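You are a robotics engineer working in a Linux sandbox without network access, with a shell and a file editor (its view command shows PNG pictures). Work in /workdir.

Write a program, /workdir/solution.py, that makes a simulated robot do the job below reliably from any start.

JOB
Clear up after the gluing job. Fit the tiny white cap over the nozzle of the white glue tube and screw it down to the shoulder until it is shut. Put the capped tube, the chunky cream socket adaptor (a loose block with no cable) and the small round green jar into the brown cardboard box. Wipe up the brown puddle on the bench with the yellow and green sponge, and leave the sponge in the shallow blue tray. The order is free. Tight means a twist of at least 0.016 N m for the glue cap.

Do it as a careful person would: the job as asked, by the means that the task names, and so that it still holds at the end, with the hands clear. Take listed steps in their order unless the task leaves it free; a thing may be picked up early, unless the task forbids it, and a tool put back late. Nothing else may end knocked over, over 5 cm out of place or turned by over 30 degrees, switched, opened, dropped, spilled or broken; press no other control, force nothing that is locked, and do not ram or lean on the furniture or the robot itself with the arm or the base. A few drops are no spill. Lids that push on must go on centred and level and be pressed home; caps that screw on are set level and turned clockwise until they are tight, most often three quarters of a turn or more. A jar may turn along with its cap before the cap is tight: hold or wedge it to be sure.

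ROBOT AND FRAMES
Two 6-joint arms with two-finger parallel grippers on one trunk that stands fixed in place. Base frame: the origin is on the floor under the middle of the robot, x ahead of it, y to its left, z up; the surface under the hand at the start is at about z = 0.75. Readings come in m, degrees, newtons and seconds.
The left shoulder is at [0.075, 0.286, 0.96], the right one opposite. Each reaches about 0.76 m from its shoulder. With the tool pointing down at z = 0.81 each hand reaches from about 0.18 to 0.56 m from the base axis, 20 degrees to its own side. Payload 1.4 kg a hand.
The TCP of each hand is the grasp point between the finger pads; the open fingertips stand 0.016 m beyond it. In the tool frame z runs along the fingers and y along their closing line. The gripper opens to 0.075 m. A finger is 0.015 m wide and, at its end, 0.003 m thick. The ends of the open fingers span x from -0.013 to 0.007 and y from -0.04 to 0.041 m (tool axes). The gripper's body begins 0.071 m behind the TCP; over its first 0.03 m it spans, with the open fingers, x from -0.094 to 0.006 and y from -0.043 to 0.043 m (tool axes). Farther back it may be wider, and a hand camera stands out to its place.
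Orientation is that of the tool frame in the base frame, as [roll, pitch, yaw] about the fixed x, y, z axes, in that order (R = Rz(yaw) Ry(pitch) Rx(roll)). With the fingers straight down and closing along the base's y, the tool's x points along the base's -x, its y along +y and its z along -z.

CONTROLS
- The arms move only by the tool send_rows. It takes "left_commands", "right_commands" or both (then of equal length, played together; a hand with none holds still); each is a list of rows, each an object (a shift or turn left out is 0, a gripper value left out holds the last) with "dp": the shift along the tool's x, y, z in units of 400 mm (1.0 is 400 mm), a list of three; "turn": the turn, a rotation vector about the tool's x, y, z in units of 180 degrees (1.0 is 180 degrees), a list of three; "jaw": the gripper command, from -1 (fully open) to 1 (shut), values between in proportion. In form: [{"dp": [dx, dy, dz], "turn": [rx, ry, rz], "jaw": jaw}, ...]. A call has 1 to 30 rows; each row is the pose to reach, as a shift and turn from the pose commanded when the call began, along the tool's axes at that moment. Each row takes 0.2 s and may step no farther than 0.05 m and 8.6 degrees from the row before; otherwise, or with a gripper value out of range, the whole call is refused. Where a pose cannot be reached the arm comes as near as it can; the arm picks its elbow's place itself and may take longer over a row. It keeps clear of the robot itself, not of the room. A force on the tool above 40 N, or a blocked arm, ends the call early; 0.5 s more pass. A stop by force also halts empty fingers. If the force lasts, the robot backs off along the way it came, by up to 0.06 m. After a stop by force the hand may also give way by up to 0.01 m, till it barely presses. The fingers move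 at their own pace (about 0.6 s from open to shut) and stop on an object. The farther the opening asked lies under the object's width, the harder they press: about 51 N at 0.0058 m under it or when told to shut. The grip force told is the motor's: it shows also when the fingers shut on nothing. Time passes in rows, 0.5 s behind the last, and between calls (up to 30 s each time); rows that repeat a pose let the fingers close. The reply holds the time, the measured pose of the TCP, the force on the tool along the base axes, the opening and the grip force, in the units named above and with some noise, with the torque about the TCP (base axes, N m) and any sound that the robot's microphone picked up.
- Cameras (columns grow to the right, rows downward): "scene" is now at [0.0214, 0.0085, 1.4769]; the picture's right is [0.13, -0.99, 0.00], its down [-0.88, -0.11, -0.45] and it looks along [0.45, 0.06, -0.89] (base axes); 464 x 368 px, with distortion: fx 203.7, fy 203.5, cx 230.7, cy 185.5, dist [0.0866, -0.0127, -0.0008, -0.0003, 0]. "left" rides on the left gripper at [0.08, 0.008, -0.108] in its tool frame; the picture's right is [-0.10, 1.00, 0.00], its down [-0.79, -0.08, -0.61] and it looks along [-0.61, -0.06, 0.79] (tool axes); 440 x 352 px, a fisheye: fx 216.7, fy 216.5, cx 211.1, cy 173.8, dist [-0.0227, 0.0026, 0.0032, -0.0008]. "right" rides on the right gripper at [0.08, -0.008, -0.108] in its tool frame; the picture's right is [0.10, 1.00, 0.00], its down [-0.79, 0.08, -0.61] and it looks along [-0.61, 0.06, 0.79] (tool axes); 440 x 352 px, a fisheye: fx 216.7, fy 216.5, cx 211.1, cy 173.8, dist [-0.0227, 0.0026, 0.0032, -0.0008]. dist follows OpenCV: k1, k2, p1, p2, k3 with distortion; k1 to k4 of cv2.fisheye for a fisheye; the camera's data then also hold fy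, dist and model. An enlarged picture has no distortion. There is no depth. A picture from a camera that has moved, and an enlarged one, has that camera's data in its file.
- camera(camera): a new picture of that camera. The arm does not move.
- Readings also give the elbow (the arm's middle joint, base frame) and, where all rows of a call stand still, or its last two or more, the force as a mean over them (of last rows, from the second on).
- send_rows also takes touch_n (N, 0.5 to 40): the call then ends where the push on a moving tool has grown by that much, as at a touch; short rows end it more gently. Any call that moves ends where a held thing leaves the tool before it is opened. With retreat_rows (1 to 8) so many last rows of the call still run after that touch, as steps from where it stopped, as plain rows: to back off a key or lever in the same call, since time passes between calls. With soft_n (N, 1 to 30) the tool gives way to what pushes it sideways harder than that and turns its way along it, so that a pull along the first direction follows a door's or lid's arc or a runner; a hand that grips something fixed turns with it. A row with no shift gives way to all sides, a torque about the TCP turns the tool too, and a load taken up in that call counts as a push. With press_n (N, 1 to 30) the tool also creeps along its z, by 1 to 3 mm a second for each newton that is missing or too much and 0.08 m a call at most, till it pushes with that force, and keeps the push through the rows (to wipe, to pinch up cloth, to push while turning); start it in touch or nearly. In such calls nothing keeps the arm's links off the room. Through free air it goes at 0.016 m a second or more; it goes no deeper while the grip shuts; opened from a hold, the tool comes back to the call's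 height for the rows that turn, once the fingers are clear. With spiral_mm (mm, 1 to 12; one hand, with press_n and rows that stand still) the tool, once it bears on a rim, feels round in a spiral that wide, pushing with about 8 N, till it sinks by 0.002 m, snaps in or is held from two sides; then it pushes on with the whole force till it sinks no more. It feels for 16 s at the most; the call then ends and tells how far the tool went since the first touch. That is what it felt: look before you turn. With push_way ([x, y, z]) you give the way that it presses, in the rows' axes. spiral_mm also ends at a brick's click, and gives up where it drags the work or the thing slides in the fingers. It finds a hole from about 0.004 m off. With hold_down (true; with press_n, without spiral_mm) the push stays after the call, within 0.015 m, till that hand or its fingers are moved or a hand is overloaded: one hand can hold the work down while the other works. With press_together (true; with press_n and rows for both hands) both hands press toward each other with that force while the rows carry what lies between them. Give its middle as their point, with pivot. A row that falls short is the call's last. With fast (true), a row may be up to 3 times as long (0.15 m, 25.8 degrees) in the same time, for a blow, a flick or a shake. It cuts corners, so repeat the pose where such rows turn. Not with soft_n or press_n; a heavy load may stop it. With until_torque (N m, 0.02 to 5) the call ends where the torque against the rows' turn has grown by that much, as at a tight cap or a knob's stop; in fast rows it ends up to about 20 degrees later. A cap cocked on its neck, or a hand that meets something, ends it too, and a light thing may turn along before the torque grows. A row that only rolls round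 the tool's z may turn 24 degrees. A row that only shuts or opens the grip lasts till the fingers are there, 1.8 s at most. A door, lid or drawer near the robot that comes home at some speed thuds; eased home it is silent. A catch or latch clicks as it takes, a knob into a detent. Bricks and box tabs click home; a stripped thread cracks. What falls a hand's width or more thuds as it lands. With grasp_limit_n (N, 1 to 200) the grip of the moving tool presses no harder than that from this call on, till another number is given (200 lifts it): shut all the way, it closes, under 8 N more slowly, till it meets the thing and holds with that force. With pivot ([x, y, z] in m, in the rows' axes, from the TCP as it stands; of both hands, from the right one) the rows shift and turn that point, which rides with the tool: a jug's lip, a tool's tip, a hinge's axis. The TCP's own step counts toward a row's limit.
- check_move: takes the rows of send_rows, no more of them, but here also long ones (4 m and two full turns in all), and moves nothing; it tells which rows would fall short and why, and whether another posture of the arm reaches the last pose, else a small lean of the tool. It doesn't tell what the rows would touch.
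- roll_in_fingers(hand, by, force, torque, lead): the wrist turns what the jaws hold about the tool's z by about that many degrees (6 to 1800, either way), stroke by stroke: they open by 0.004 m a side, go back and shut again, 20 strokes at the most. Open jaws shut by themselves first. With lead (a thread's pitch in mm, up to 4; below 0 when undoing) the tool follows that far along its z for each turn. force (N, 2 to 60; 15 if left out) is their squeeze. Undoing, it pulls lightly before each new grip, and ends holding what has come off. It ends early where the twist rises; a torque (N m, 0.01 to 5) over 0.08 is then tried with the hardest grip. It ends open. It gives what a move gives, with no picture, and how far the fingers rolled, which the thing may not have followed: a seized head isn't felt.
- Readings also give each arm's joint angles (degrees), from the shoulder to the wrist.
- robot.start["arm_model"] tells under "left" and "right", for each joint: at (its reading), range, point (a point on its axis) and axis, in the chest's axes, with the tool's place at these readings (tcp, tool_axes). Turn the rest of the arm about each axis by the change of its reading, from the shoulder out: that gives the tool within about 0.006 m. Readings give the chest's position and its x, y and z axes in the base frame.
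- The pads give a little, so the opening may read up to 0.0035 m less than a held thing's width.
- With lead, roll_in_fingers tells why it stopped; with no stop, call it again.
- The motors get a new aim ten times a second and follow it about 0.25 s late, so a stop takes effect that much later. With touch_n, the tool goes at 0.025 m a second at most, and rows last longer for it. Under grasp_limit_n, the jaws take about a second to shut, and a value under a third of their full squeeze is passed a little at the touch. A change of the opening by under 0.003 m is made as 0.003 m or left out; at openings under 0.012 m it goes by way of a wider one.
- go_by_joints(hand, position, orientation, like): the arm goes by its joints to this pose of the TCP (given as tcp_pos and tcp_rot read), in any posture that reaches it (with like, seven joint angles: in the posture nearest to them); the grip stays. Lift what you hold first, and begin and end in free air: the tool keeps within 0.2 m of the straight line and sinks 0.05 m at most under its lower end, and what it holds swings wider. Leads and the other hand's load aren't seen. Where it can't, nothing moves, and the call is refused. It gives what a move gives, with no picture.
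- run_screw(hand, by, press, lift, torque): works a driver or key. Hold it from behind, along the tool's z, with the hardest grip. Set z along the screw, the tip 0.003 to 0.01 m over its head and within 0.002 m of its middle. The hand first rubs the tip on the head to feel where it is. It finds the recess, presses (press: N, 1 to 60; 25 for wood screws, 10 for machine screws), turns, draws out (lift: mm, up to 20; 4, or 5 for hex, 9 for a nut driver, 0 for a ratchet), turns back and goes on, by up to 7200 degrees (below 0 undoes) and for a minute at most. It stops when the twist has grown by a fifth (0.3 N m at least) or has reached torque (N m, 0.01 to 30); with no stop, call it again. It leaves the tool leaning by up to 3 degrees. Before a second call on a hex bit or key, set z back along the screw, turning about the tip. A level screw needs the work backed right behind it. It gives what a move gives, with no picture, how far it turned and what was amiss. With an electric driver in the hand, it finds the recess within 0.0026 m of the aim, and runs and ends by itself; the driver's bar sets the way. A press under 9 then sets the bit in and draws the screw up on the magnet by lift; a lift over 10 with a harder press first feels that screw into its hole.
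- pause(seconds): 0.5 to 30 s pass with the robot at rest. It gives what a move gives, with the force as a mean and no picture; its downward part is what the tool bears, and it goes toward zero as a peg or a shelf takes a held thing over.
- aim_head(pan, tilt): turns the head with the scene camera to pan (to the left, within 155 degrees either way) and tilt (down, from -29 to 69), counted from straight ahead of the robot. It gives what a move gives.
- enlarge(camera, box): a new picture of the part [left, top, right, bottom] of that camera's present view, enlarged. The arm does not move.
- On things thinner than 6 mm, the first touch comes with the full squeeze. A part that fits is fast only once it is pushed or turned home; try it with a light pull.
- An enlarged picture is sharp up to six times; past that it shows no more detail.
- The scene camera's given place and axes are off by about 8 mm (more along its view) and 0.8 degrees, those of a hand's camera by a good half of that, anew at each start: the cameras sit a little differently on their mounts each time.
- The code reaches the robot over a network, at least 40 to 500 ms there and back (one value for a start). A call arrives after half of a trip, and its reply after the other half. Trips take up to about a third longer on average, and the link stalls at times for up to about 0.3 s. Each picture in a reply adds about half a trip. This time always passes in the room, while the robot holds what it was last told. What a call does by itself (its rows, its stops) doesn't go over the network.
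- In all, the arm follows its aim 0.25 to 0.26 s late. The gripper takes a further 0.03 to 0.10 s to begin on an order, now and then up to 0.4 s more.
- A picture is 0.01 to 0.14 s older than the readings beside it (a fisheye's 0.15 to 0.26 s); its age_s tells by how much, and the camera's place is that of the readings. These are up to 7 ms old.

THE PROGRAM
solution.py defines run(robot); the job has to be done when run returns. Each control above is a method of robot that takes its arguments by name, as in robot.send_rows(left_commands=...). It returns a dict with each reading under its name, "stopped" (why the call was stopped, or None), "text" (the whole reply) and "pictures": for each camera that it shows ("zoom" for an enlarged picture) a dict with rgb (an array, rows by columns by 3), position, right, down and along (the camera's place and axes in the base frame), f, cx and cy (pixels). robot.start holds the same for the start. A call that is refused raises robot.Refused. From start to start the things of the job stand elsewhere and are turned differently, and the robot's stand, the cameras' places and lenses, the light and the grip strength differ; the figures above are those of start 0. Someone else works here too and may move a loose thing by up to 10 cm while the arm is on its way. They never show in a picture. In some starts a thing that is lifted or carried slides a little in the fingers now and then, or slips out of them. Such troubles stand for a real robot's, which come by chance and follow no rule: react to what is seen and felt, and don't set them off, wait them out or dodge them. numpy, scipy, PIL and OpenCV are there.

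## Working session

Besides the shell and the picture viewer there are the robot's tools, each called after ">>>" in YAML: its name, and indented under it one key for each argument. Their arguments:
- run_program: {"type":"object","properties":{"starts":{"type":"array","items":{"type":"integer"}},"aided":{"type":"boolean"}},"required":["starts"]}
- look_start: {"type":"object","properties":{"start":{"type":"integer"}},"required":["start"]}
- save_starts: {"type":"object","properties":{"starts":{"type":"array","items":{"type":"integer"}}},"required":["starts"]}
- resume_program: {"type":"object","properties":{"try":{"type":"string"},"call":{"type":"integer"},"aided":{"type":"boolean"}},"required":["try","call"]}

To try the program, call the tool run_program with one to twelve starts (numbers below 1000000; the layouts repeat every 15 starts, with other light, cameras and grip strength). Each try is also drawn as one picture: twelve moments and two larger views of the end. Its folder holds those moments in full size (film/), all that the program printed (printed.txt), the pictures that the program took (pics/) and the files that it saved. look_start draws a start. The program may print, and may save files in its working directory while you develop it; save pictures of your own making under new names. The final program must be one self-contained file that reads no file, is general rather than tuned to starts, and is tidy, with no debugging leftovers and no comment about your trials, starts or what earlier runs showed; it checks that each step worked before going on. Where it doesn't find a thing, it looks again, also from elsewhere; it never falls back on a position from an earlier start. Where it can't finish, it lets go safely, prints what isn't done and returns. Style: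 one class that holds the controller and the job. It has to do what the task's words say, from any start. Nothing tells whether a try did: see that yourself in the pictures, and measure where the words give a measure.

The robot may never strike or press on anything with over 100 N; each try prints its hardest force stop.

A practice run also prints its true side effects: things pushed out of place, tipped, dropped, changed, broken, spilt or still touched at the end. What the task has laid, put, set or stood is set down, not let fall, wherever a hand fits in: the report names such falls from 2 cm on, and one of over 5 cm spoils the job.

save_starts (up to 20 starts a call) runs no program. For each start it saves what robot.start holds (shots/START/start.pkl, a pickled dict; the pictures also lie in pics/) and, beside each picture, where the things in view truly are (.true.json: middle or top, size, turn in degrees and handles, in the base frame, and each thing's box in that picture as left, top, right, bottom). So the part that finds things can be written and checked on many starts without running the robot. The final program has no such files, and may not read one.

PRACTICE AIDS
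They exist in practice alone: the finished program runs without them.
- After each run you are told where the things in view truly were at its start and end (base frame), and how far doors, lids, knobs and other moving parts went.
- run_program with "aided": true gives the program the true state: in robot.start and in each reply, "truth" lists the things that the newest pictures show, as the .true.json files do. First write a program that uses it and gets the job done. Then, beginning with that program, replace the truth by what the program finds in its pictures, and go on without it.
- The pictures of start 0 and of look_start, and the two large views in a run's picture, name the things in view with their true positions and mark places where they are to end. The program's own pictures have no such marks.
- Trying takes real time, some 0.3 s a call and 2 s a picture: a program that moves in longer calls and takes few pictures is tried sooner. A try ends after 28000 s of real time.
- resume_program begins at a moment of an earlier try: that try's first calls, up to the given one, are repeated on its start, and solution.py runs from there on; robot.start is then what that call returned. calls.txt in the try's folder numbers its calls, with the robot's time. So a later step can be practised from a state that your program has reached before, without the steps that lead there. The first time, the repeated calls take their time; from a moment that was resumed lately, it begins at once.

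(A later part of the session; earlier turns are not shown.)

```bash
cd /workdir/dev && cat p1_core.py p2_fing.py
```

```text
class Job:
    def __init__(self, robot):
        self.robot = robot
        self.state = dict(robot.start)
        self.command = {hand: self.reading(hand) for hand in HANDS}
        self.jaw = {hand: -1.0 for hand in HANDS}
        self.offset = {hand: (np.zeros(3), np.eye(3)) for hand in HANDS}
        self.lag = {hand: JOINT_LAG for hand in HANDS}
        self.arm = {hand: self.arm_model(hand) for hand in HANDS}
        self.eye = {hand: make_view(robot.start['pictures'][hand]) for hand in HANDS}
        self.mount = {}
        for hand, view in self.eye.items():
            pos, rot = self.reading(hand)
            self.mount[hand] = (rot.T @ (view.pos - pos), rot.T @ view.rot)
        self.sift = cv2.SIFT_create(contrastThreshold=0.01)
        self.sightings = {hand: [] for hand in HANDS}
        self.stirred = False
        self.load = {hand: None for hand in HANDS}
        # The head's picture, the top view made from it, and what is drawn from that.
        self.head = self.plan = self.room = self.to_tall = self.landmarks = self.descriptors = self.boldness = None
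        self.gauged = False
        self.things, self.packed = {}, {}
        self.puddle, self.wiped = np.zeros((0, 3)), False
        # Point and axis of the tube and of the cap in their hands, and how the right hand's idea of the tube differs.
        self.nozzle = self.cap = self.link = None
        self.to_turn, self.tight = None, False
        self.attempts, self.failures, self.daring = Counter(), Counter(), 0

    # ---- arms

    def call(self, control, **arguments):
        if self.stirred and arguments.get('camera') in HANDS:  # a hand's pictures are older than its readings
            self.robot.pause(seconds=0.5)
        reply = getattr(self.robot, control)(**arguments)
        self.state.update(reply)
        self.stirred = control in ('send_rows', 'go_by_joints')
        return reply

    def reading(self, hand):
        rot = Rotation.from_euler('xyz', self.state[hand + '_tcp_rot'], degrees=True).as_matrix()
        return np.array(self.state[hand + '_tcp_pos'], float), rot

    def pose(self, hand):
        """Where the tool is in the working frame."""
        (pos, rot), (shift, twist) = self.reading(hand), self.offset[hand]
        return pos + shift, rot @ twist

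    def as_read(self, hand, pos, rot):
        shift, twist = self.offset[hand]
        return np.asarray(pos, float) - shift, rot @ twist.T

    def width(self, hand):
        return self.state[hand + '_width']

    def arm_model(self, hand):
        model, chest = self.state['arm_model'][hand], np.array(self.state['chest position'])
        at, limits, points, axes = (np.delete(np.array(model[key]), 2, 0) for key in ('at', 'range', 'point', 'axis'))
        limits = limits + (1.5, -1.5)
        limits[2, 0] = 30.0  # a straighter elbow is hard to steer
        return SimpleNamespace(at=np.radians(at), limits=np.radians(limits), points=points + chest, axes=unit(axes),
                               pos=model['tcp'] + chest,
                               rot=Rotation.from_matrix(np.array(model['tool_axes']).T).as_matrix())

    def forward(self, hand, angles):
        """The tool's position and rotation, and each joint's point and axis, for one or many sets of angles."""
        arm, points, axes = self.arm[hand], [], []
        steps = rotation((angles - arm.at)[..., None] * arm.axes)
        rot, shift = np.broadcast_to(np.eye(3), angles.shape[:-1] + (3, 3)), 0.0
        for joint, (point, axis) in enumerate(zip(arm.points, arm.axes)):
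            points.append(rot @ point + shift)
            axes.append(rot @ axis)
            rot = rot @ steps[..., joint, :, :]
            shift = points[-1] - rot @ point
        return rot @ arm.pos + shift, rot @ arm.rot, np.stack(points, -2), np.stack(axes, -2)

    def inverse(self, hand, pos, rot, angles):
        """Joint angles, near the given ones, at which the tool reads so or as nearly as can be, and whether it does."""
        low, high = np.minimum(self.arm[hand].limits[:, 0], angles), np.maximum(self.arm[hand].limits[:, 1], angles)
        for _ in range(25):
            at, now, points, axes = self.forward(hand, angles)
            error = np.concatenate([pos - at, 0.07 * rotvec(rot @ np.swapaxes(now, -1, -2))], -1)[..., None]
            reached = np.linalg.norm(error, axis=(-2, -1)) < 3e-5
            if reached.all():
                break
            effect = np.concatenate([np.cross(axes, at[..., None, :] - points), 0.07 * axes], -1)
            for _ in range(3):  # joints that would pass their limits are left out
                step = np.linalg.solve(effect @ np.swapaxes(effect, -1, -2) + 1e-5 * np.eye(6), effect @ error)[..., 0]
                effect[np.where(step < 0, angles <= low, angles >= high)] = 0
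            step *= 0.5 / np.maximum(np.abs(step).max(-1, keepdims=True), 0.5)
            angles = np.clip(angles + step, low, high)
        return angles, reached

    def solve(self, hand, pos, rot):
        """Joint angles for one or many working-frame poses, and whether each is within reach."""
        pos, rot = self.as_read(hand, pos, rot)
        out = pos - 0.2 * rot[..., 2] - 0.044 * rot[..., 0] - self.arm[hand].points[0]
        bearing = np.arctan2(out[..., 1], out[..., 0])
        roll = (bearing - np.arctan2(rot[..., 1, 1], rot[..., 0, 1]) + 1.5 * np.pi) % (2 * np.pi) - np.pi
        seed = np.radians([0, 45, 80, 45, 90, 0]) + np.zeros(bearing.shape + (6,))
        mirror = self.arm[hand].axes[0, 2]
        seed[..., 0], seed[..., 5] = mirror * bearing, mirror * np.clip(roll, -2, 2)
        return self.inverse(hand, pos, rot, seed)

    def angles(self, hand):
        """The joint angles at which the arm's model gives the tool's reading."""
        return self.inverse(hand, *self.reading(hand), np.radians(np.delete(self.state[hand + '_joint angles'], 2)))[0]

    def flaws(self, hand, angles):
        """How the tool's place and turn change with each of the errors in DOUBT."""
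        pos, rot, points, axes = self.forward(hand, angles)
        none, each = np.zeros((3, 3)), np.eye(3)
        return np.block([[np.cross(axes, pos - points).T, each, none, none], [axes.T, none, each, rot]])

    def expect(self, hand, angles):
        """Sets the hand's offset to what its sightings so far foretell at these joint angles."""
        effects, seen = [np.diag(1 / DOUBT)], [np.zeros(len(DOUBT))]
        for then, error in self.sightings[hand]:
            weight = np.repeat([500, 170], 3) / (0.3 + np.linalg.norm(angles - then))
            effects.append(self.flaws(hand, then) * weight[:, None])
            seen.append(error * weight)
        error = self.flaws(hand, angles) @ np.linalg.lstsq(np.concatenate(effects), np.concatenate(seen), rcond=None)[0]
        self.offset[hand] = error[:3], rotation(error[3:] @ self.forward(hand, angles)[1])

    def play(self, hand, path, **options):
        """Sends a hand along (position, rotation, jaw) rows, given as readings. Tells whether a torque ended them."""
        for first in range(0, len(path), 30):
            (origin, axes), part = self.command[hand], path[first:first + 30]
            rows = [dict(dp=(axes.T @ (pos - origin) / 0.4).tolist(), turn=(rotvec(axes.T @ rot) / np.pi).tolist(),
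                         jaw=float(jaw)) for pos, rot, jaw in part]
            reply = self.call('send_rows', **{hand + '_commands': rows}, **options)
            short = 'out of reach' in reply['text'] and 'row %d:' % len(rows) in reply['text']
            self.command[hand], self.jaw[hand] = self.reading(hand) if short else part[-1][:2], part[-1][2]
            if reply['stopped']:
                self.command = {each: self.reading(each) for each in HANDS}
            if reply['stopped'] and 'until_torque' in options:
                return 'torque' in reply['stopped']
            if reply['stopped']:
                raise RuntimeError('the %s hand stopped: %s' % (hand, reply['stopped']))
        return False

    # ---- cameras

    def zoom(self, camera, box):
        return make_view(self.call('enlarge', camera=camera, box=[int(round(v)) for v in box])['pictures']['zoom'])

    def head_zoom(self, points):
        """An enlarged head picture that holds these points."""
        uv = project(self.head, points)
        middle, half = (uv.min(0) + uv.max(0)) / 2, max(np.ptp(uv, axis=0).max() / 2, 38)
        size = np.array(self.head.rgb.shape[1::-1])
        view = self.zoom('scene', np.r_[np.maximum(middle - half, 0), np.minimum(middle + half, size)])
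        return placed(view, self.head.pos, view.rot)

    def hand_view(self, hand, target, half):
        """An enlarged picture of a hand's camera round a point, placed in the working frame."""
        whole = placed(self.eye[hand], *self.camera_pose(hand))
        size = np.array(whole.rgb.shape[1::-1])
        middle = np.clip(project(whole, target), half, size - half)
        return placed(self.zoom(hand, np.r_[middle - half, middle + half]), *self.camera_pose(hand))

    def camera_pose(self, hand):
        (pos, rot), (place, axes) = self.pose(hand), self.mount[hand]
        return pos + rot @ place, rot @ axes

    def register(self, hand, view):
        """Corrects the hand's pose, and the view's with it, by the bench marks that the view shows."""
        image, seen = top_view(view)
        if seen.sum() < 5000:
            return False
        keys, descriptors = self.sift.detectAndCompute(gray(image), cv2.erode(np.uint8(seen), np.ones((7, 7))))
        if len(keys) < 20:
            return False
        points = plan_points([key.pt for key in keys])
        low, high = points.min(0) - 0.04, points.max(0) + 0.04
        near = np.flatnonzero(((self.landmarks > low) & (self.landmarks < high)).all(1))
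        pairs = cv2.BFMatcher().knnMatch(descriptors, self.descriptors[near], k=2)
        pairs = np.array([(p[0].queryIdx, near[p[0].trainIdx]) for p in pairs
                          if len(p) == 2 and p[0].distance < 0.85 * p[1].distance]).reshape(-1, 2).astype(int)
        points, marks = points[pairs[:, 0]], self.landmarks[pairs[:, 1]]
        close = np.linalg.norm(points - marks, axis=1) < 0.06
        if close.sum() < 20:
            return False
        points, marks = points[close], marks[close]
        agree = cv2.findHomography(points[:, :2], marks[:, :2], cv2.RANSAC, 0.0009)[1].ravel() > 0
        if agree.sum() < 20:
            return False
        local, marks = (points[agree] - view.pos) @ view.rot, marks[agree]

        def misfit(change):
            ray = local @ (cv2.Rodrigues(change[3:])[0] @ view.rot).T
            pos = view.pos + change[:3]
            hit = pos + ray * (BENCH - pos[2]) / ray[:, 2:]
            return np.r_[(hit - marks)[:, :2].ravel() / 0.0004, change[:3] / 0.01, change[3:] / 0.05]

        change = optimize.least_squares(misfit, np.zeros(6), loss='soft_l1', x_scale=0.01).x
        far = np.linalg.norm(change[:3]) > 0.055 or np.linalg.norm(change[3:]) > 0.2
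        if far or np.median(np.abs(misfit(change))) > 1.5:
            return False
        view.pos, view.rot = view.pos + change[:3], cv2.Rodrigues(change[3:])[0] @ view.rot
        (place, axes), (pos, rot) = self.mount[hand], self.reading(hand)
        tool = view.rot @ axes.T
        self.offset[hand] = (view.pos - tool @ place - pos, rot.T @ tool)
        self.sightings[hand].append((self.angles(hand), np.r_[self.offset[hand][0], rotvec(tool @ rot.T)]))
        return True

    def fit_fingers(self, hand, view):
        """The shift of the hand's camera, in tool axes, that lays the fingertips' outline onto the picture."""
        points, outward = [], []
        for sign in (1, -1):
            face = np.array([0.0, sign * (self.width(hand) / 2 + 0.0001), TIP])
            for first, last, normal in (((6.5, 0, 0), (-3, 0, 0), (0, -1, 0)),
                                        ((7.1, 0.3, 0), (7.1, 1.0, 0), (1, 0, 0)),
                                        ((7.6, 1.3, 0), (7.6, 2.1, 0), (1, 0, 0)),
                                        ((6.8, 3.15, 0), (5.5, 3.8, 0), (0.45, 0.9, 0))):
                points.append(face + np.linspace(first, last, 8) * (0.001, 0.001 * sign, 0.001))
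                outward += [np.multiply(normal, (1, sign, 1))] * 8
        points, outward = np.concatenate(points), np.array(outward)
        view, shift = placed(view, *self.mount[hand]), np.zeros(3)

        def score(shifts):
            return np.tanh(contrast(view, image, points - shifts[:, None], outward, gap) / 0.6).mean(1)

        for gap, spread, count in ((0.0012, 0.004, 1500), (0.0004, 0.0007, 300)):
            image = log_gray(view, gap * 2000)
            shift, quality = search(score, shift, [spread] * 3, count=count)
        return shift, quality

    def survey(self):
        """Parks the arms, makes the top view of the bench and finds the things and the free room in it."""
        for hand in HANDS:
            self.park(hand)
        if self.head is None:
            self.call('aim_head', pan=0, tilt=58)
            self.head = make_view(self.call('camera', camera='scene')['pictures']['scene'])
        image, edges = None, np.linspace(AREA[2], AREA[3], 4)
        for index in (0, 2, 1):
            third = [(x, y, BENCH) for x in (AREA[0] + 0.04, AREA[1]) for y in edges[index:index + 2]]
            tile, seen = top_view(self.head_zoom(third))
            image = tile if image is None else np.where(seen[..., None], tile, image)
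        self.plan = overhead(image, self.head.pos)
        caps = [self.things[name].pos for name in CAPS if name in self.things]
        self.find_things()
        bare = bare_bench(self.plan) * (1 - covered(self.plan, self.things))
        self.room, self.to_tall = depth_in(bare), depth_in(1 - tall_things(self.plan))
        keys, self.descriptors = self.sift.detectAndCompute(gray(image), bare)
        self.landmarks = plan_points([key.pt for key in keys])
        self.boldness = np.array([key.response for key in keys]) ** 2
        if not self.tight:
            self.find_cap(self.plan, self.room > 0.006, caps)
        self.find_puddle(self.plan)

    def find_things(self):
        old = self.things
        self.things = {name: thing for name in THINGS for thing in [locate(self.plan, name, old.get(name))] if thing}
        if 'box' in old and 'box' in self.things:
            self.things['box'].yaw -= 180 * round((self.things['box'].yaw - old['box'].yaw) / 180)
        sponge, tube = self.things.get('sponge'), self.things.get('tube')
        if sponge:
            around = 1 - np.float32(covered(self.plan, {'sponge': sponge}))
            tray = fit_parts(self.plan, 'tray', sponge.pos, sponge.yaw, around)
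            if tray.match > (self.things['tray'].match if 'tray' in self.things else LEAST_MATCH['tray']):
                self.things['tray'] = tray
        adaptor = self.things.get('adaptor')
        if tube and 'adaptor' not in self.packed:
            raised = self.head.pos + (tube.pos - self.head.pos) * (1 - SIZE['adaptor'][2] / (self.head.pos[2] - BENCH))
            if not adaptor or np.linalg.norm((raised - adaptor.pos)[:2]) < 0.025:
                tube = self.things['tube'] = fit_thing(self.plan, 'tube', raised, tube.yaw)
                self.things['adaptor'] = thing_at(np.r_[tube.pos[:2], BENCH], tube.yaw)
        for name in CARGO:
            self.note_packing(name)
        self.place_packed()

    def inside(self, name, container):
        """Whether a thing lies within the walls of the box or the tray."""
        if name not in self.things or container not in self.things:
            return False
        thing, around = self.things[name], self.things[container]
        points = (thing.pos + footprint(name) @ turn(UP, thing.yaw).T - around.pos) @ turn(UP, around.yaw)
        return bool((np.abs(points) < np.array(SIZE[container]) / 2 + 0.002)[:, :2].all())

    def note_packing(self, name):
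        thing, box = self.things.get(name), self.things.get('box')
        if self.inside(name, 'box'):
            self.packed[name] = (thing.pos - box.pos) @ turn(UP, box.yaw), thing.yaw - box.yaw
        elif thing and box and thing.match > LEAST_MATCH[name] + 0.15:
            self.packed.pop(name, None)

    def place_packed(self):
        box = self.things.get('box')
        for name, (pos, yaw) in self.packed.items() if box else ():
            self.things[name] = thing_at(box.pos + turn(UP, box.yaw) @ pos, box.yaw + yaw)

    def find_cap(self, plan, mask, guesses=()):
        """Notes the cap where it stands or lies on the masked part of a top view, if it does."""
        places = [*specks(plan, mask, 14), *guesses]
        fits = [('cap', fit_standing(plan, pos, 0.004, (0.0015, 0.0008), 0.12)) for pos in places]
        if self.to_turn is None:
            fits += [('fallen cap', fit_fallen(plan, pos, 0, (0.005, 0.005, 180))) for pos in places]
            for name, cap in fits[len(places):]:  # it cannot have rolled far from where it is worked on
                cap.match -= 0.05 + 0.4 * max(np.linalg.norm(cap.pos - STATION) - 0.25, 0)
        name, cap = max(fits, key=lambda fit: fit[1].match)
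        if cap.match > 0.72:
            self.things[name] = cap

    def find_puddle(self, view):
        """Notes as wet, until they are wiped, the brown patches that lie on the bench and are wider than its stains."""
        brown = top_view(view, image=np.maximum(likeness(view, 'brown'), likeness(view, 'thin brown')))[0] > 0.5
        labels, count = ndimage.label(opened(brown * (1 - covered(self.plan, self.things)), 9))
        for label in range(1, count + 1):
            patch = np.uint8(labels == label)
            border = cv2.dilate(patch, np.ones((25, 25))) > cv2.dilate(patch, np.ones((13, 13)))
            if (self.room[border] > 0).mean() > 0.6 and patch.sum() * PIXEL ** 2 < 0.01:
                self.puddle = np.unique(np.r_[self.puddle, plan_points(np.argwhere(patch)[:, ::-1])], axis=0)

    def knows(self, name):
        """Whether the place of a thing, or of the puddle, is known."""
        if name == 'puddle':
            return len(self.puddle) > 0
        return any(kind in self.things for kind in (CAPS if name == 'cap' else [name]))

    def look(self, hand, target=None):
        """A picture of the hand's camera, whole or enlarged round a point, by which the hand's pose is corrected."""
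        if target is None:
            view = placed(make_view(self.call('camera', camera=hand)['pictures'][hand]), *self.camera_pose(hand))
        else:
            view = self.hand_view(hand, target, 130)
        self.register(hand, view)
        return view

    def calibrate(self, hand):
        """Finds where the hand's camera sits, by the fingertips against a free and well-marked part of the bench."""
        grid = plan_points(np.argwhere(self.room[::25, ::25] > 0.03)[:, ::-1] * 25)
        marks = (np.linalg.norm(grid[:, None, :2] - self.landmarks[:, :2], axis=-1) < 0.06) @ self.boldness
        behind = np.min([sample(self.room, plan_pixels(grid + (0.035, side, 0))[None])[0] for side in (-0.04, 0.04)], 0)
        cost = self.strain(hand, grid + UP * 0.022, np.broadcast_to(DOWN, (len(grid), 3, 3)), 0.07, rise=0.04)
        cost -= 100 * np.minimum(behind, 0.02) + 12 * np.minimum(marks / marks.max(), 0.4)
        for _ in range(4):
            spot = grid[cost.argmin()]
            self.travel(hand, spot + UP * 0.06, DOWN, 0.05)
            self.grip(hand, 0.05)
            shift, match = self.fit_fingers(hand, self.hand_view(hand, self.pose(hand)[0], 75))
            if match > 0.6:
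                self.mount[hand] = (self.mount[hand][0] + shift, self.mount[hand][1])
                if self.register(hand, self.hand_view(hand, spot, 130)):
                    return spot
            cost += 3 * (np.linalg.norm(grid - spot, axis=1) < 0.05)
        raise RuntimeError('the %s hand could not be located' % hand)

    def gauge(self, hand):
        """Corrects the head camera's height, which sets the scale of the top view, by a light touch of the bench."""
        spot = self.calibrate(hand)
        self.glide(hand, (spot + UP * 0.03, DOWN), step=0.015)
        self.glide(hand, (spot + UP * 0.005, DOWN), step=0.005)
        view = self.hand_view(hand, spot, 130)
        located, (pos, rot) = self.register(hand, view), self.pose(hand)
        self.lift(hand)
        if not located:
            raise RuntimeError('the %s hand could not be located' % hand)
        tips = (pos + hand_points(self.width(hand))[:4] @ rot.T)[:, 2].min() - 0.001
        scale = np.clip((view.pos[2] - tips) / (view.pos[2] - BENCH), 0.96, 1.04)
        self.head.pos = np.r_[self.head.pos[:2], BENCH + (self.head.pos[2] - BENCH) * scale]
        self.sightings[hand], self.gauged = [], True
```

```bash
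cd /workdir/dev && cat p3_move.py p4_plan.py p5_hand.py
```

```text
    # ---- moves

    def spaced(self, start, rows, step):
        """The rows, with more of them between any that lie too far apart."""
        path, (origin, axes) = [], start
        for pos, rot, jaw in rows:
            spin = rotvec(rot @ axes.T)
            count = int(max(np.linalg.norm(pos - origin) / step, np.degrees(np.linalg.norm(spin)) / 8.4)) + 1
            path += [(origin + (pos - origin) * part, rotation(spin * part) @ axes, jaw)
                     for part in np.arange(1, count + 1) / count]
            origin, axes = pos, rot
        return path

    def led(self, hand, angles, change, deadband):
        """The reading to aim at for this change of the joints, each led by the lag that its friction causes."""
        return self.forward(hand, angles + change + self.lag[hand] * np.clip(change / deadband, -1, 1) + JOINT_SAG)[:2]

    def glide(self, hand, *poses, step=0.03, opening=None, **options):
        """Goes through these working-frame poses in straight lines."""
        jaw = self.jaw[hand] if opening is None else 1 - 2 * opening / FULL_OPENING
        rows, last = [], self.angles(hand)
        for pos, rot, _ in self.spaced(self.reading(hand), [(*self.as_read(hand, *pose), jaw) for pose in poses], step):
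            angles, _ = self.inverse(hand, pos, rot, last)
            rows.append((*self.led(hand, last, angles - last, 0.002), jaw))
            last = angles
        return self.play(hand, self.spaced(self.command[hand], rows, 0.048), **options)

    def trim(self, hand, pos, point=(0, 0, 0), across=0.0006, along=0.0015):
        """Brings a point of the tool to a place with the shoulder and the wrist, which stick less than the elbow."""
        for _ in range(6):
            now, rot = self.pose(hand)
            error = (pos - now) @ rot - point
            if np.linalg.norm(error[:2]) < across and abs(error[2]) < along:
                break
            angles, change = self.angles(hand), np.zeros(6)
            at, _, points, axes = self.forward(hand, angles)
            effect = rot.T @ np.cross(axes, at + rot @ point - points).T
            used, rows = ([3, 4], [0, 1]) if abs(error[2]) < along else ([1, 3, 4], [0, 1, 2])
            change[used] = np.clip(np.linalg.solve(effect[np.ix_(rows, used)], error[rows]), -0.04, 0.04)
            row = (*self.led(hand, angles, change, 0.001), self.jaw[hand])
            self.play(hand, self.spaced(self.command[hand], [row], 0.048))
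            short = (angles + change - self.angles(hand)) * np.sign(change) * (np.abs(change) > 0.001)
            self.lag[hand] = np.clip(self.lag[hand] + 0.4 * short, 0, 1.6 * JOINT_LAG)

    def grip(self, hand, opening, force=None):
        row = (*self.command[hand], 1 - 2 * min(opening / FULL_OPENING, 1))
        self.play(hand, [row] * 3, **({} if force is None else {'grasp_limit_n': force}))

    def travel(self, hand, pos, rot, opening=None):
        """Goes to a pose along a line in joint space, high enough that hand and load clear what stands on the way."""
        first, last, (shift, twist) = self.angles(hand), self.solve(hand, pos, rot)[0], self.offset[hand]
        parts = np.linspace(0, 1, int(np.abs(last - first).max() / 0.13) + 3)
        way, rots = self.forward(hand, first + (last - first) * parts[:, None])[:2]
        way, rots, body, load = way + shift, rots @ twist, hand_points(FULL_OPENING), self.load[hand]
        if load:
            body = np.r_[body, (footprint(load.name) - UP * (slack(load.name) - 0.012) - load.pos) @ load.rot]
        body = turned(body, rots)
        floor = (self.ground(way[:, None] + body, load and load.name) + 0.028 - body[..., 2]).max()
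        way[:, 2] = np.maximum(way[0, 2] + (way[-1, 2] - way[0, 2]) * parts, floor)
        self.glide(hand, *[(way[0], rots[0])] * 2, *zip(way, rots), step=0.04)
        self.expect(hand, last)
        self.glide(hand, (pos, rot), opening=opening)
        self.check_load(hand)

    def lift(self, hand):
        """Opens fingers that hold no load, and rises a little."""
        if not self.load[hand] and self.jaw[hand] > 0.9:
            self.grip(hand, self.width(hand) + 0.015)
        pos, rot = self.pose(hand)
        self.glide(hand, (np.r_[pos[:2], min(pos[2] + 0.04, 1.0)], rot), step=0.015)

    def park(self, hand):
        """Takes a hand out of the head's view, and lets its aim start afresh from there."""
        pos, rot = PARK[hand]
        if np.linalg.norm(self.pose(hand)[0] - pos) > 0.04:
            if self.head is None:
                self.glide(hand, (pos, rot), step=0.04)
            else:
                self.travel(hand, pos, rot)
            self.command[hand] = self.reading(hand)
            self.call('go_by_joints', hand=hand, position=self.state[hand + '_tcp_pos'],
                      orientation=self.state[hand + '_tcp_rot'], like=self.state[hand + '_joint angles'])

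    # ---- planning

    def ground(self, points, ignore):
        """The height of what stands under each point or near it."""
        height = BENCH + 0.14 * (sample(self.to_tall, plan_pixels(points)) < 0.02)
        for name, thing in self.things.items():
            beyond = np.abs((points - thing.pos) @ turn(UP, thing.yaw)) - np.array(SIZE[name]) / 2
            near = (beyond[..., :2].max(-1) < 0.025) & (name != ignore)
            height = np.maximum(height, near * (thing.pos[2] + SIZE[name][2]))
        return height

    def clearance(self, points, ignore=()):
        """How far each set of points stays from the things on the bench."""
        gaps = [block_distance(points, name, thing) for name, thing in self.things.items() if name not in ignore]
        tall = sample(self.to_tall, plan_pixels(points))
        return np.min(gaps + [np.hypot(tall, np.maximum(points[..., 2] - BENCH - 0.14, 0))], 0).min(-1)

    def strain(self, hand, pos, rot, opening, ignore=(), rise=0.07):
        """Cost of working at each of these poses: it grows near other things and near the limits of the joints."""
        cost = 0.0
        for lift in (0, rise):
            angles, reached = self.solve(hand, pos + UP * lift, rot)
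            room = np.degrees(np.abs(self.arm[hand].limits - angles[..., None]).min(-1))
            cost = cost + np.where(reached, 0, 100) + (lack(room, [7, 7, 26, 7, 7, 14], 22.4) ** 2).sum(-1)
        points = pos[..., None, :] + turned(hand_points(opening), rot)
        gap = np.minimum(self.clearance(points, ignore), points[..., -24:, 2].min(-1) - BENCH)
        return cost + lack(gap, 0.02, 0.01) ** 3

    def holds(self, name, upright):
        """Tool poses that take a thing, in the thing's frame, and the cost of their lean."""
        round_about = name in ('jar', 'cap') and not self.things[name].lying
        yaws = np.arange(0, 360, 20) if round_about else (0,) if upright else (0, 180)
        lean = LEAN_TO_TAKE if upright and name == 'fallen cap' else 0
        leans = ((0,), (0,)) if upright else (np.arange(-32, 33, 8), (-8, -4, 0, 4, 8))
        shifts = np.array([(0, 0, 0)] + ([] if upright else OTHER_HOLDS.get(name, [])), float)
        yaw, pitch, roll, shift = (grid.ravel() for grid in np.meshgrid(yaws, *leans, range(len(shifts))))
        rot = turn(UP, yaw) @ DOWN @ turn((1, 0, 0), roll) @ turn((0, 1, 0), pitch + lean)
        lowest = turned(hand_points(SIZE[name][1])[:4], rot)[..., 2].min(-1)
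        pos = (GRIPS[name].along, 0, GRIPS[name].height) + shifts[shift] - rot @ PAD * (1, 1, 0) - UP * lowest[:, None]
        return pos, rot, (pitch / 20) ** 2 + (roll / 7) ** 2 + 2.5 * (shift > 0)

    def best_holds(self, hand, name, upright=False):
        """A few good holds on a thing where it lies, the best first."""
        thing, (pos, rot, cost) = self.things[name], self.holds(name, upright)
        ignore = (name, 'adaptor') if thing.pos[2] > BENCH + 0.02 else (name,)
        where, axes = carried(thing.pos, thing.yaw, pos, rot)
        cost = cost + self.strain(hand, where, axes, GRIPS[name].opening, ignore)
        if name == 'fallen cap':  # it may have rolled up to a cable
            tips = where[:, None] + turned(hand_points(GRIPS[name].opening)[:4], axes)
            cables = cv2.dilate(likeness(self.plan, 'black'), np.ones((3, 3)))
            cost += 10 * sample(cables, project(self.plan, tips + UP * 0.004)).mean(1)
        return [SimpleNamespace(name=name, pos=pos[k], rot=rot[k], cost=cost[k]) for k in np.argsort(cost)[:20]]

    def best_place(self, hand, hold, places):
        """The best of the places (positions, turns, costs) for a thing that is held so, with the cost."""
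        pos, yaw, cost = places
        opening = GRIPS[hold.name].most + 0.005
        ignore = (hold.name, 'tray') if hold.name == 'sponge' else (hold.name,)
        cost = cost + self.strain(hand, *carried(pos, yaw, hold.pos, hold.rot), opening, ignore)
        return SimpleNamespace(pos=pos[cost.argmin()], yaw=yaw[cost.argmin()], cost=cost.min())

    def best_hold(self, hand, name, places):
        """The hold that serves best both to take a thing and to set it at one of the places."""
        holds = self.best_holds(hand, name)
        for hold in holds:
            hold.cost += self.best_place(hand, hold, places).cost
        return min(holds, key=lambda hold: hold.cost)

    def roomy(self, name, pos, yaws, margin):
        """The pairs of these positions and turns at which a thing fits, their outlines and a cost for tight ones."""
        pos, yaw = np.repeat(pos, len(yaws), 0), np.tile(yaws, len(pos))
        points = pos[:, None] + turned(footprint(name), turn(UP, yaw)) + UP * 0.008
        gap = self.clearance(points, (name,))
        fits = gap > min(0.006, gap.max() - 0.002)
        return pos[fits], yaw[fits], points[fits], lack(gap[fits], margin, 0.008) ** 2

    def bench_places(self, name, near):
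        """Free places on the bare bench, the nearer to a point the better."""
        grid = plan_points(np.argwhere(self.room[::25, ::25] > SIZE[name][1] / 2 + 0.008)[:, ::-1] * 25)
        grid = grid[np.argsort(np.linalg.norm(grid - near, axis=1))[:160]]
        pos, yaw, points, cost = self.roomy(name, grid, np.arange(0, 360, 30.0), 0.03)
        edge = sample(self.room, plan_pixels(points)).min(-1)
        cost = cost + lack(edge, 0.02, 0.008) ** 2 + 4 * np.linalg.norm(pos - near, axis=1)
        best = np.argsort(cost)[:900]
        return pos[best], yaw[best], cost[best]

    def box_places(self, name):
        """Free places on the floor of the box, the farther from its middle the better, which leaves room for more."""
        box = self.things['box']
        local = np.array([(0.009 * i, 0.008 * j, 0.003) for i in range(-7, 8) for j in range(-6, 7)])
        yaws = box.yaw + np.arange(0, 360, 30 if name == 'jar' else 90)
        pos, yaw, points, cost = self.roomy(name, box.pos + local @ turn(UP, box.yaw).T, yaws, 0.016)
        inside = (np.abs((points - box.pos) @ turn(UP, box.yaw))[..., :2] < np.array(SIZE['box'][:2]) / 2).all((1, 2))
        return pos, yaw, cost + 100 * ~inside - 12 * np.linalg.norm(pos - box.pos, axis=1)

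    def tray_places(self):
        tray = self.things['tray']
        return np.array([tray.pos + UP * 0.002] * 2), tray.yaw + np.array([0, 180]), np.zeros(2)

    # ---- taking and setting down

    def check_load(self, hand):
        load = self.load[hand]
        if load and not GRIPS[load.name].least < self.width(hand) < GRIPS[load.name].most:
            raise RuntimeError('the %s is not held well' % load.name)

    def sight(self, hand, name):
        """Checks with the hand's camera that a thing is still where it was, and notes its exact place."""
        old = self.things[name]
        view = self.look(hand, old.pos + UP * SIZE[name][2] / 2)
        if name == 'cap':
            new = fit_standing(self.hand_view(hand, old.pos, 40), old.pos, 0.003, (0.001, 0.0003), 0.06)
        elif name == 'fallen cap':
            new = fit_fallen(self.hand_view(hand, old.pos, 45), old.pos, old.yaw, (0.003, 0.003, 8))
        elif old.lying:
            new = fit_upset_jar(view, old.pos, old.yaw)
        else:
            new = fit_thing(view, name, old.pos, old.yaw)
            new.yaw = old.yaw if name == 'jar' and not new.lying else new.yaw
        moved = np.linalg.norm(new.pos - old.pos)
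        near, lenience = (0.002, 0.6) if name in CAPS else (0.003, 0.35)
        least = LEAST_MATCH[name] * (lenience if moved < near else 1 if moved < 0.012 else 1.25)
        if new.match < least or moved > 0.022:
            raise RuntimeError('the %s is not where it was' % name)
        self.things[name] = new
        return new

    def pick(self, hand, hold):
        """Takes a thing with this hold and lifts it a little."""
        name, opening, force = hold.name, GRIPS[hold.name].opening, GRIPS[hold.name].force
        if hold.cost > self.daring:
            raise RuntimeError('the %s hand has no way to take the %s' % (hand, name))
        if not self.sightings[hand]:
            self.calibrate(hand)
        thing = self.things[name]
        pos, rot = carried(thing.pos, thing.yaw, hold.pos, hold.rot)
        self.travel(hand, pos + UP * 0.07, rot, opening)
        thing = self.sight(hand, name)
        pos, rot = carried(thing.pos, thing.yaw, hold.pos, hold.rot)
        self.glide(hand, (pos + UP * (SIZE[name][2] + 0.006), rot), step=0.02)
        if name == 'fallen cap':  # from this close the fingers hide it
            self.look(hand, thing.pos)
        else:
            thing = self.sight(hand, name)
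        pos, rot = carried(thing.pos, thing.yaw, hold.pos, hold.rot)
        self.glide(hand, (pos + UP * (SIZE[name][2] + 0.003), rot), (pos + UP * 0.002, rot), step=0.012)
        if np.linalg.norm(self.pose(hand)[0] - pos) > 0.011:
            raise RuntimeError('something is in the way at the %s' % name)
        low = GRIPS[name].height < 0.002  # it is widest so low down that the fingertips must rest on what it lies on
        for rise in (0, 0.004):  # fingers that stay too wide have caught what lies under the thing
            self.trim(hand, pos + UP * (rise + 0.003 * low), across=0.0006 if name in CAPS else 0.0015)
            if low and not rise:
                self.glide(hand, (pos - UP * 0.006, rot), step=0.004)
            self.grip(hand, 0, force)
            if self.width(hand) < GRIPS[name].most:
                break
            self.grip(hand, opening)
        if not GRIPS[name].least < self.width(hand) < GRIPS[name].most:
            raise RuntimeError('the fingers have missed the %s' % name)
        pos, rot = self.pose(hand)
        level, closing = turn(UP, thing.yaw), hold.rot[:, 1]
        local = (pos - thing.pos) @ level
        local -= closing * ((local - hold.pos) @ closing)  # the fingers have centred it
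        self.load[hand] = SimpleNamespace(name=name, pos=local, rot=level.T @ rot, home=np.r_[thing.pos[:2], BENCH])
        self.packed.pop(name, None)
        self.glide(hand, (pos + UP * 0.025, rot), step=0.012)
        self.check_load(hand)

    def put(self, hand, place):
        """Sets the hand's load down at a place, lets go and rises."""
        load = self.load[hand]
        pos, rot = carried(place.pos, place.yaw, load.pos, load.rot)
        self.glide(hand, (np.r_[pos[:2], self.pose(hand)[0][2]], rot), (pos + UP * 0.015, rot), step=0.02)
        self.glide(hand, (pos, rot), step=0.006)
        self.check_load(hand)
        if self.pose(hand)[0][2] - pos[2] > slack(load.name) + 0.008:
            raise RuntimeError('something is in the way under the %s' % load.name)
        self.grip(hand, GRIPS[load.name].opening if load.name in CAPS else GRIPS[load.name].most + 0.005)
        self.things[load.name], self.load[hand] = thing_at(place.pos, place.yaw), None
        pos, rot = self.pose(hand)
        for rise in (0.013, 0.022) if load.name == 'sponge' else ():  # the tray's rim hems the fingers in
            self.glide(hand, (pos + UP * rise, rot), step=0.006)
            self.grip(hand, FULL_OPENING)
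            if self.width(hand) > FULL_OPENING - 0.002:
                break
            self.grip(hand, GRIPS['sponge'].most + 0.005)
        self.glide(hand, (pos + UP * 0.075, rot), step=0.015)

    def put_on_bench(self, hand, places):
        load = self.load[hand]
        place = self.best_place(hand, load, places)
        pos, rot = carried(place.pos, place.yaw, load.pos, load.rot)
        self.travel(hand, pos + UP * 0.025, rot)
        self.look(hand, place.pos)
        self.put(hand, place)

    def unhidden(self, hand, view):
        """The mask of the part of a hand's picture that neither the hand nor its load hides."""
        (pos, rot), load = self.pose(hand), self.load[hand]
        block = pos + (corners(load.name, ORIGIN) - load.pos) @ load.rot @ rot.T
        hidden = np.uint8(likeness(view, 'black') > 0.5)
        edges = project(view, (block[:, None] + block) / 2).reshape(-1, 2)
        cv2.fillConvexPoly(hidden, cv2.convexHull(np.int32(edges)), 1)
        return 1 - np.float32(cv2.dilate(hidden, np.ones((9, 9)), borderType=cv2.BORDER_CONSTANT, borderValue=1))

    def sight_container(self, hand, name):
        """Finds the box or the tray past the hand's load, where it was or round about there."""
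        old, view = self.things[name], self.look(hand)
        seen, steps = self.unhidden(hand, view), np.linspace(-0.08, 0.08, 5)
        fits = [fit_parts(view, name, old.pos + (x, y, 0), old.yaw, seen) for x in steps for y in steps]
        new = max(fits, key=lambda fit: fit.match - np.linalg.norm(fit.pos - old.pos))
        if new.match < LEAST_MATCH[name]:
            raise RuntimeError('the %s is not where it was' % name)
        self.things[name] = new
        self.place_packed()
        return new

    def put_into(self, hand, container, places):
        """Sets the hand's load down in the box or the tray, wherever that has got to."""
        load = self.load[hand]
        for _ in range(4):
            old, place = self.things[container], self.best_place(hand, load, places())
            if place.cost > 30:
                break
            pos, rot = carried(place.pos, place.yaw, load.pos, load.rot)
            over, height = old.pos - 0.022 * rot[:, 0], pos[2] + SIZE[container][2] + slack(load.name) + 0.008
            if container == 'box':  # only an upright hand sees enough of its rim
                height, rot = height + 0.04 * np.hypot(*rot[:2, 2]), frame(-UP, rot[:, 0])
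                over = old.pos + 0.012 * rot[:, 0]
            self.travel(hand, np.r_[over[:2], height], rot)
            new = self.sight_container(hand, container)
            if np.linalg.norm(new.pos - old.pos) < 0.015 and abs(new.yaw - old.yaw) < 8:
                place.pos = new.pos + turn(UP, new.yaw - old.yaw) @ (place.pos - old.pos)
                place.yaw += new.yaw - old.yaw
                return self.put(hand, place)
        raise RuntimeError('the %s cannot be set into the %s' % (load.name, container))

    def within_reach(self, hand, name, upright=False):
        """Whether the hand can take a thing where it lies. If not, either hand moves it to where it can."""
        hold = self.best_holds(hand, name, upright)[0]
        if hold.cost < 2.2:
            return True
        pos, yaw, cost = self.bench_places(name, np.r_[self.things[name].pos[:2], BENCH])
        taking = [self.strain(hand, *carried(pos, yaw, *local), GRIPS[name].opening, (name,))
                  for local in list(zip(*self.holds(name, True)[:2]))[:2]]
        cost = cost + 2 * np.min(taking, 0)
        best = np.argsort(cost)[:250]
        places = pos[best], yaw[best], cost[best]
        holds = {helper: self.best_hold(helper, name, places) for helper in HANDS}
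        helper = min(HANDS, key=lambda helper: holds[helper].cost)
        if hold.cost < min(holds[helper].cost, 10):
            return True
        self.pick(helper, holds[helper])
        self.put_on_bench(helper, places)
        return False

    def pack(self, name):
        """Puts a thing into the box."""
        if not self.load['left']:
            if not self.within_reach('left', name):
                return
            self.pick('left', self.best_hold('left', name, self.box_places(name)))
        self.put_into('left', 'box', lambda: self.box_places(name))
        self.note_packing(name)
```

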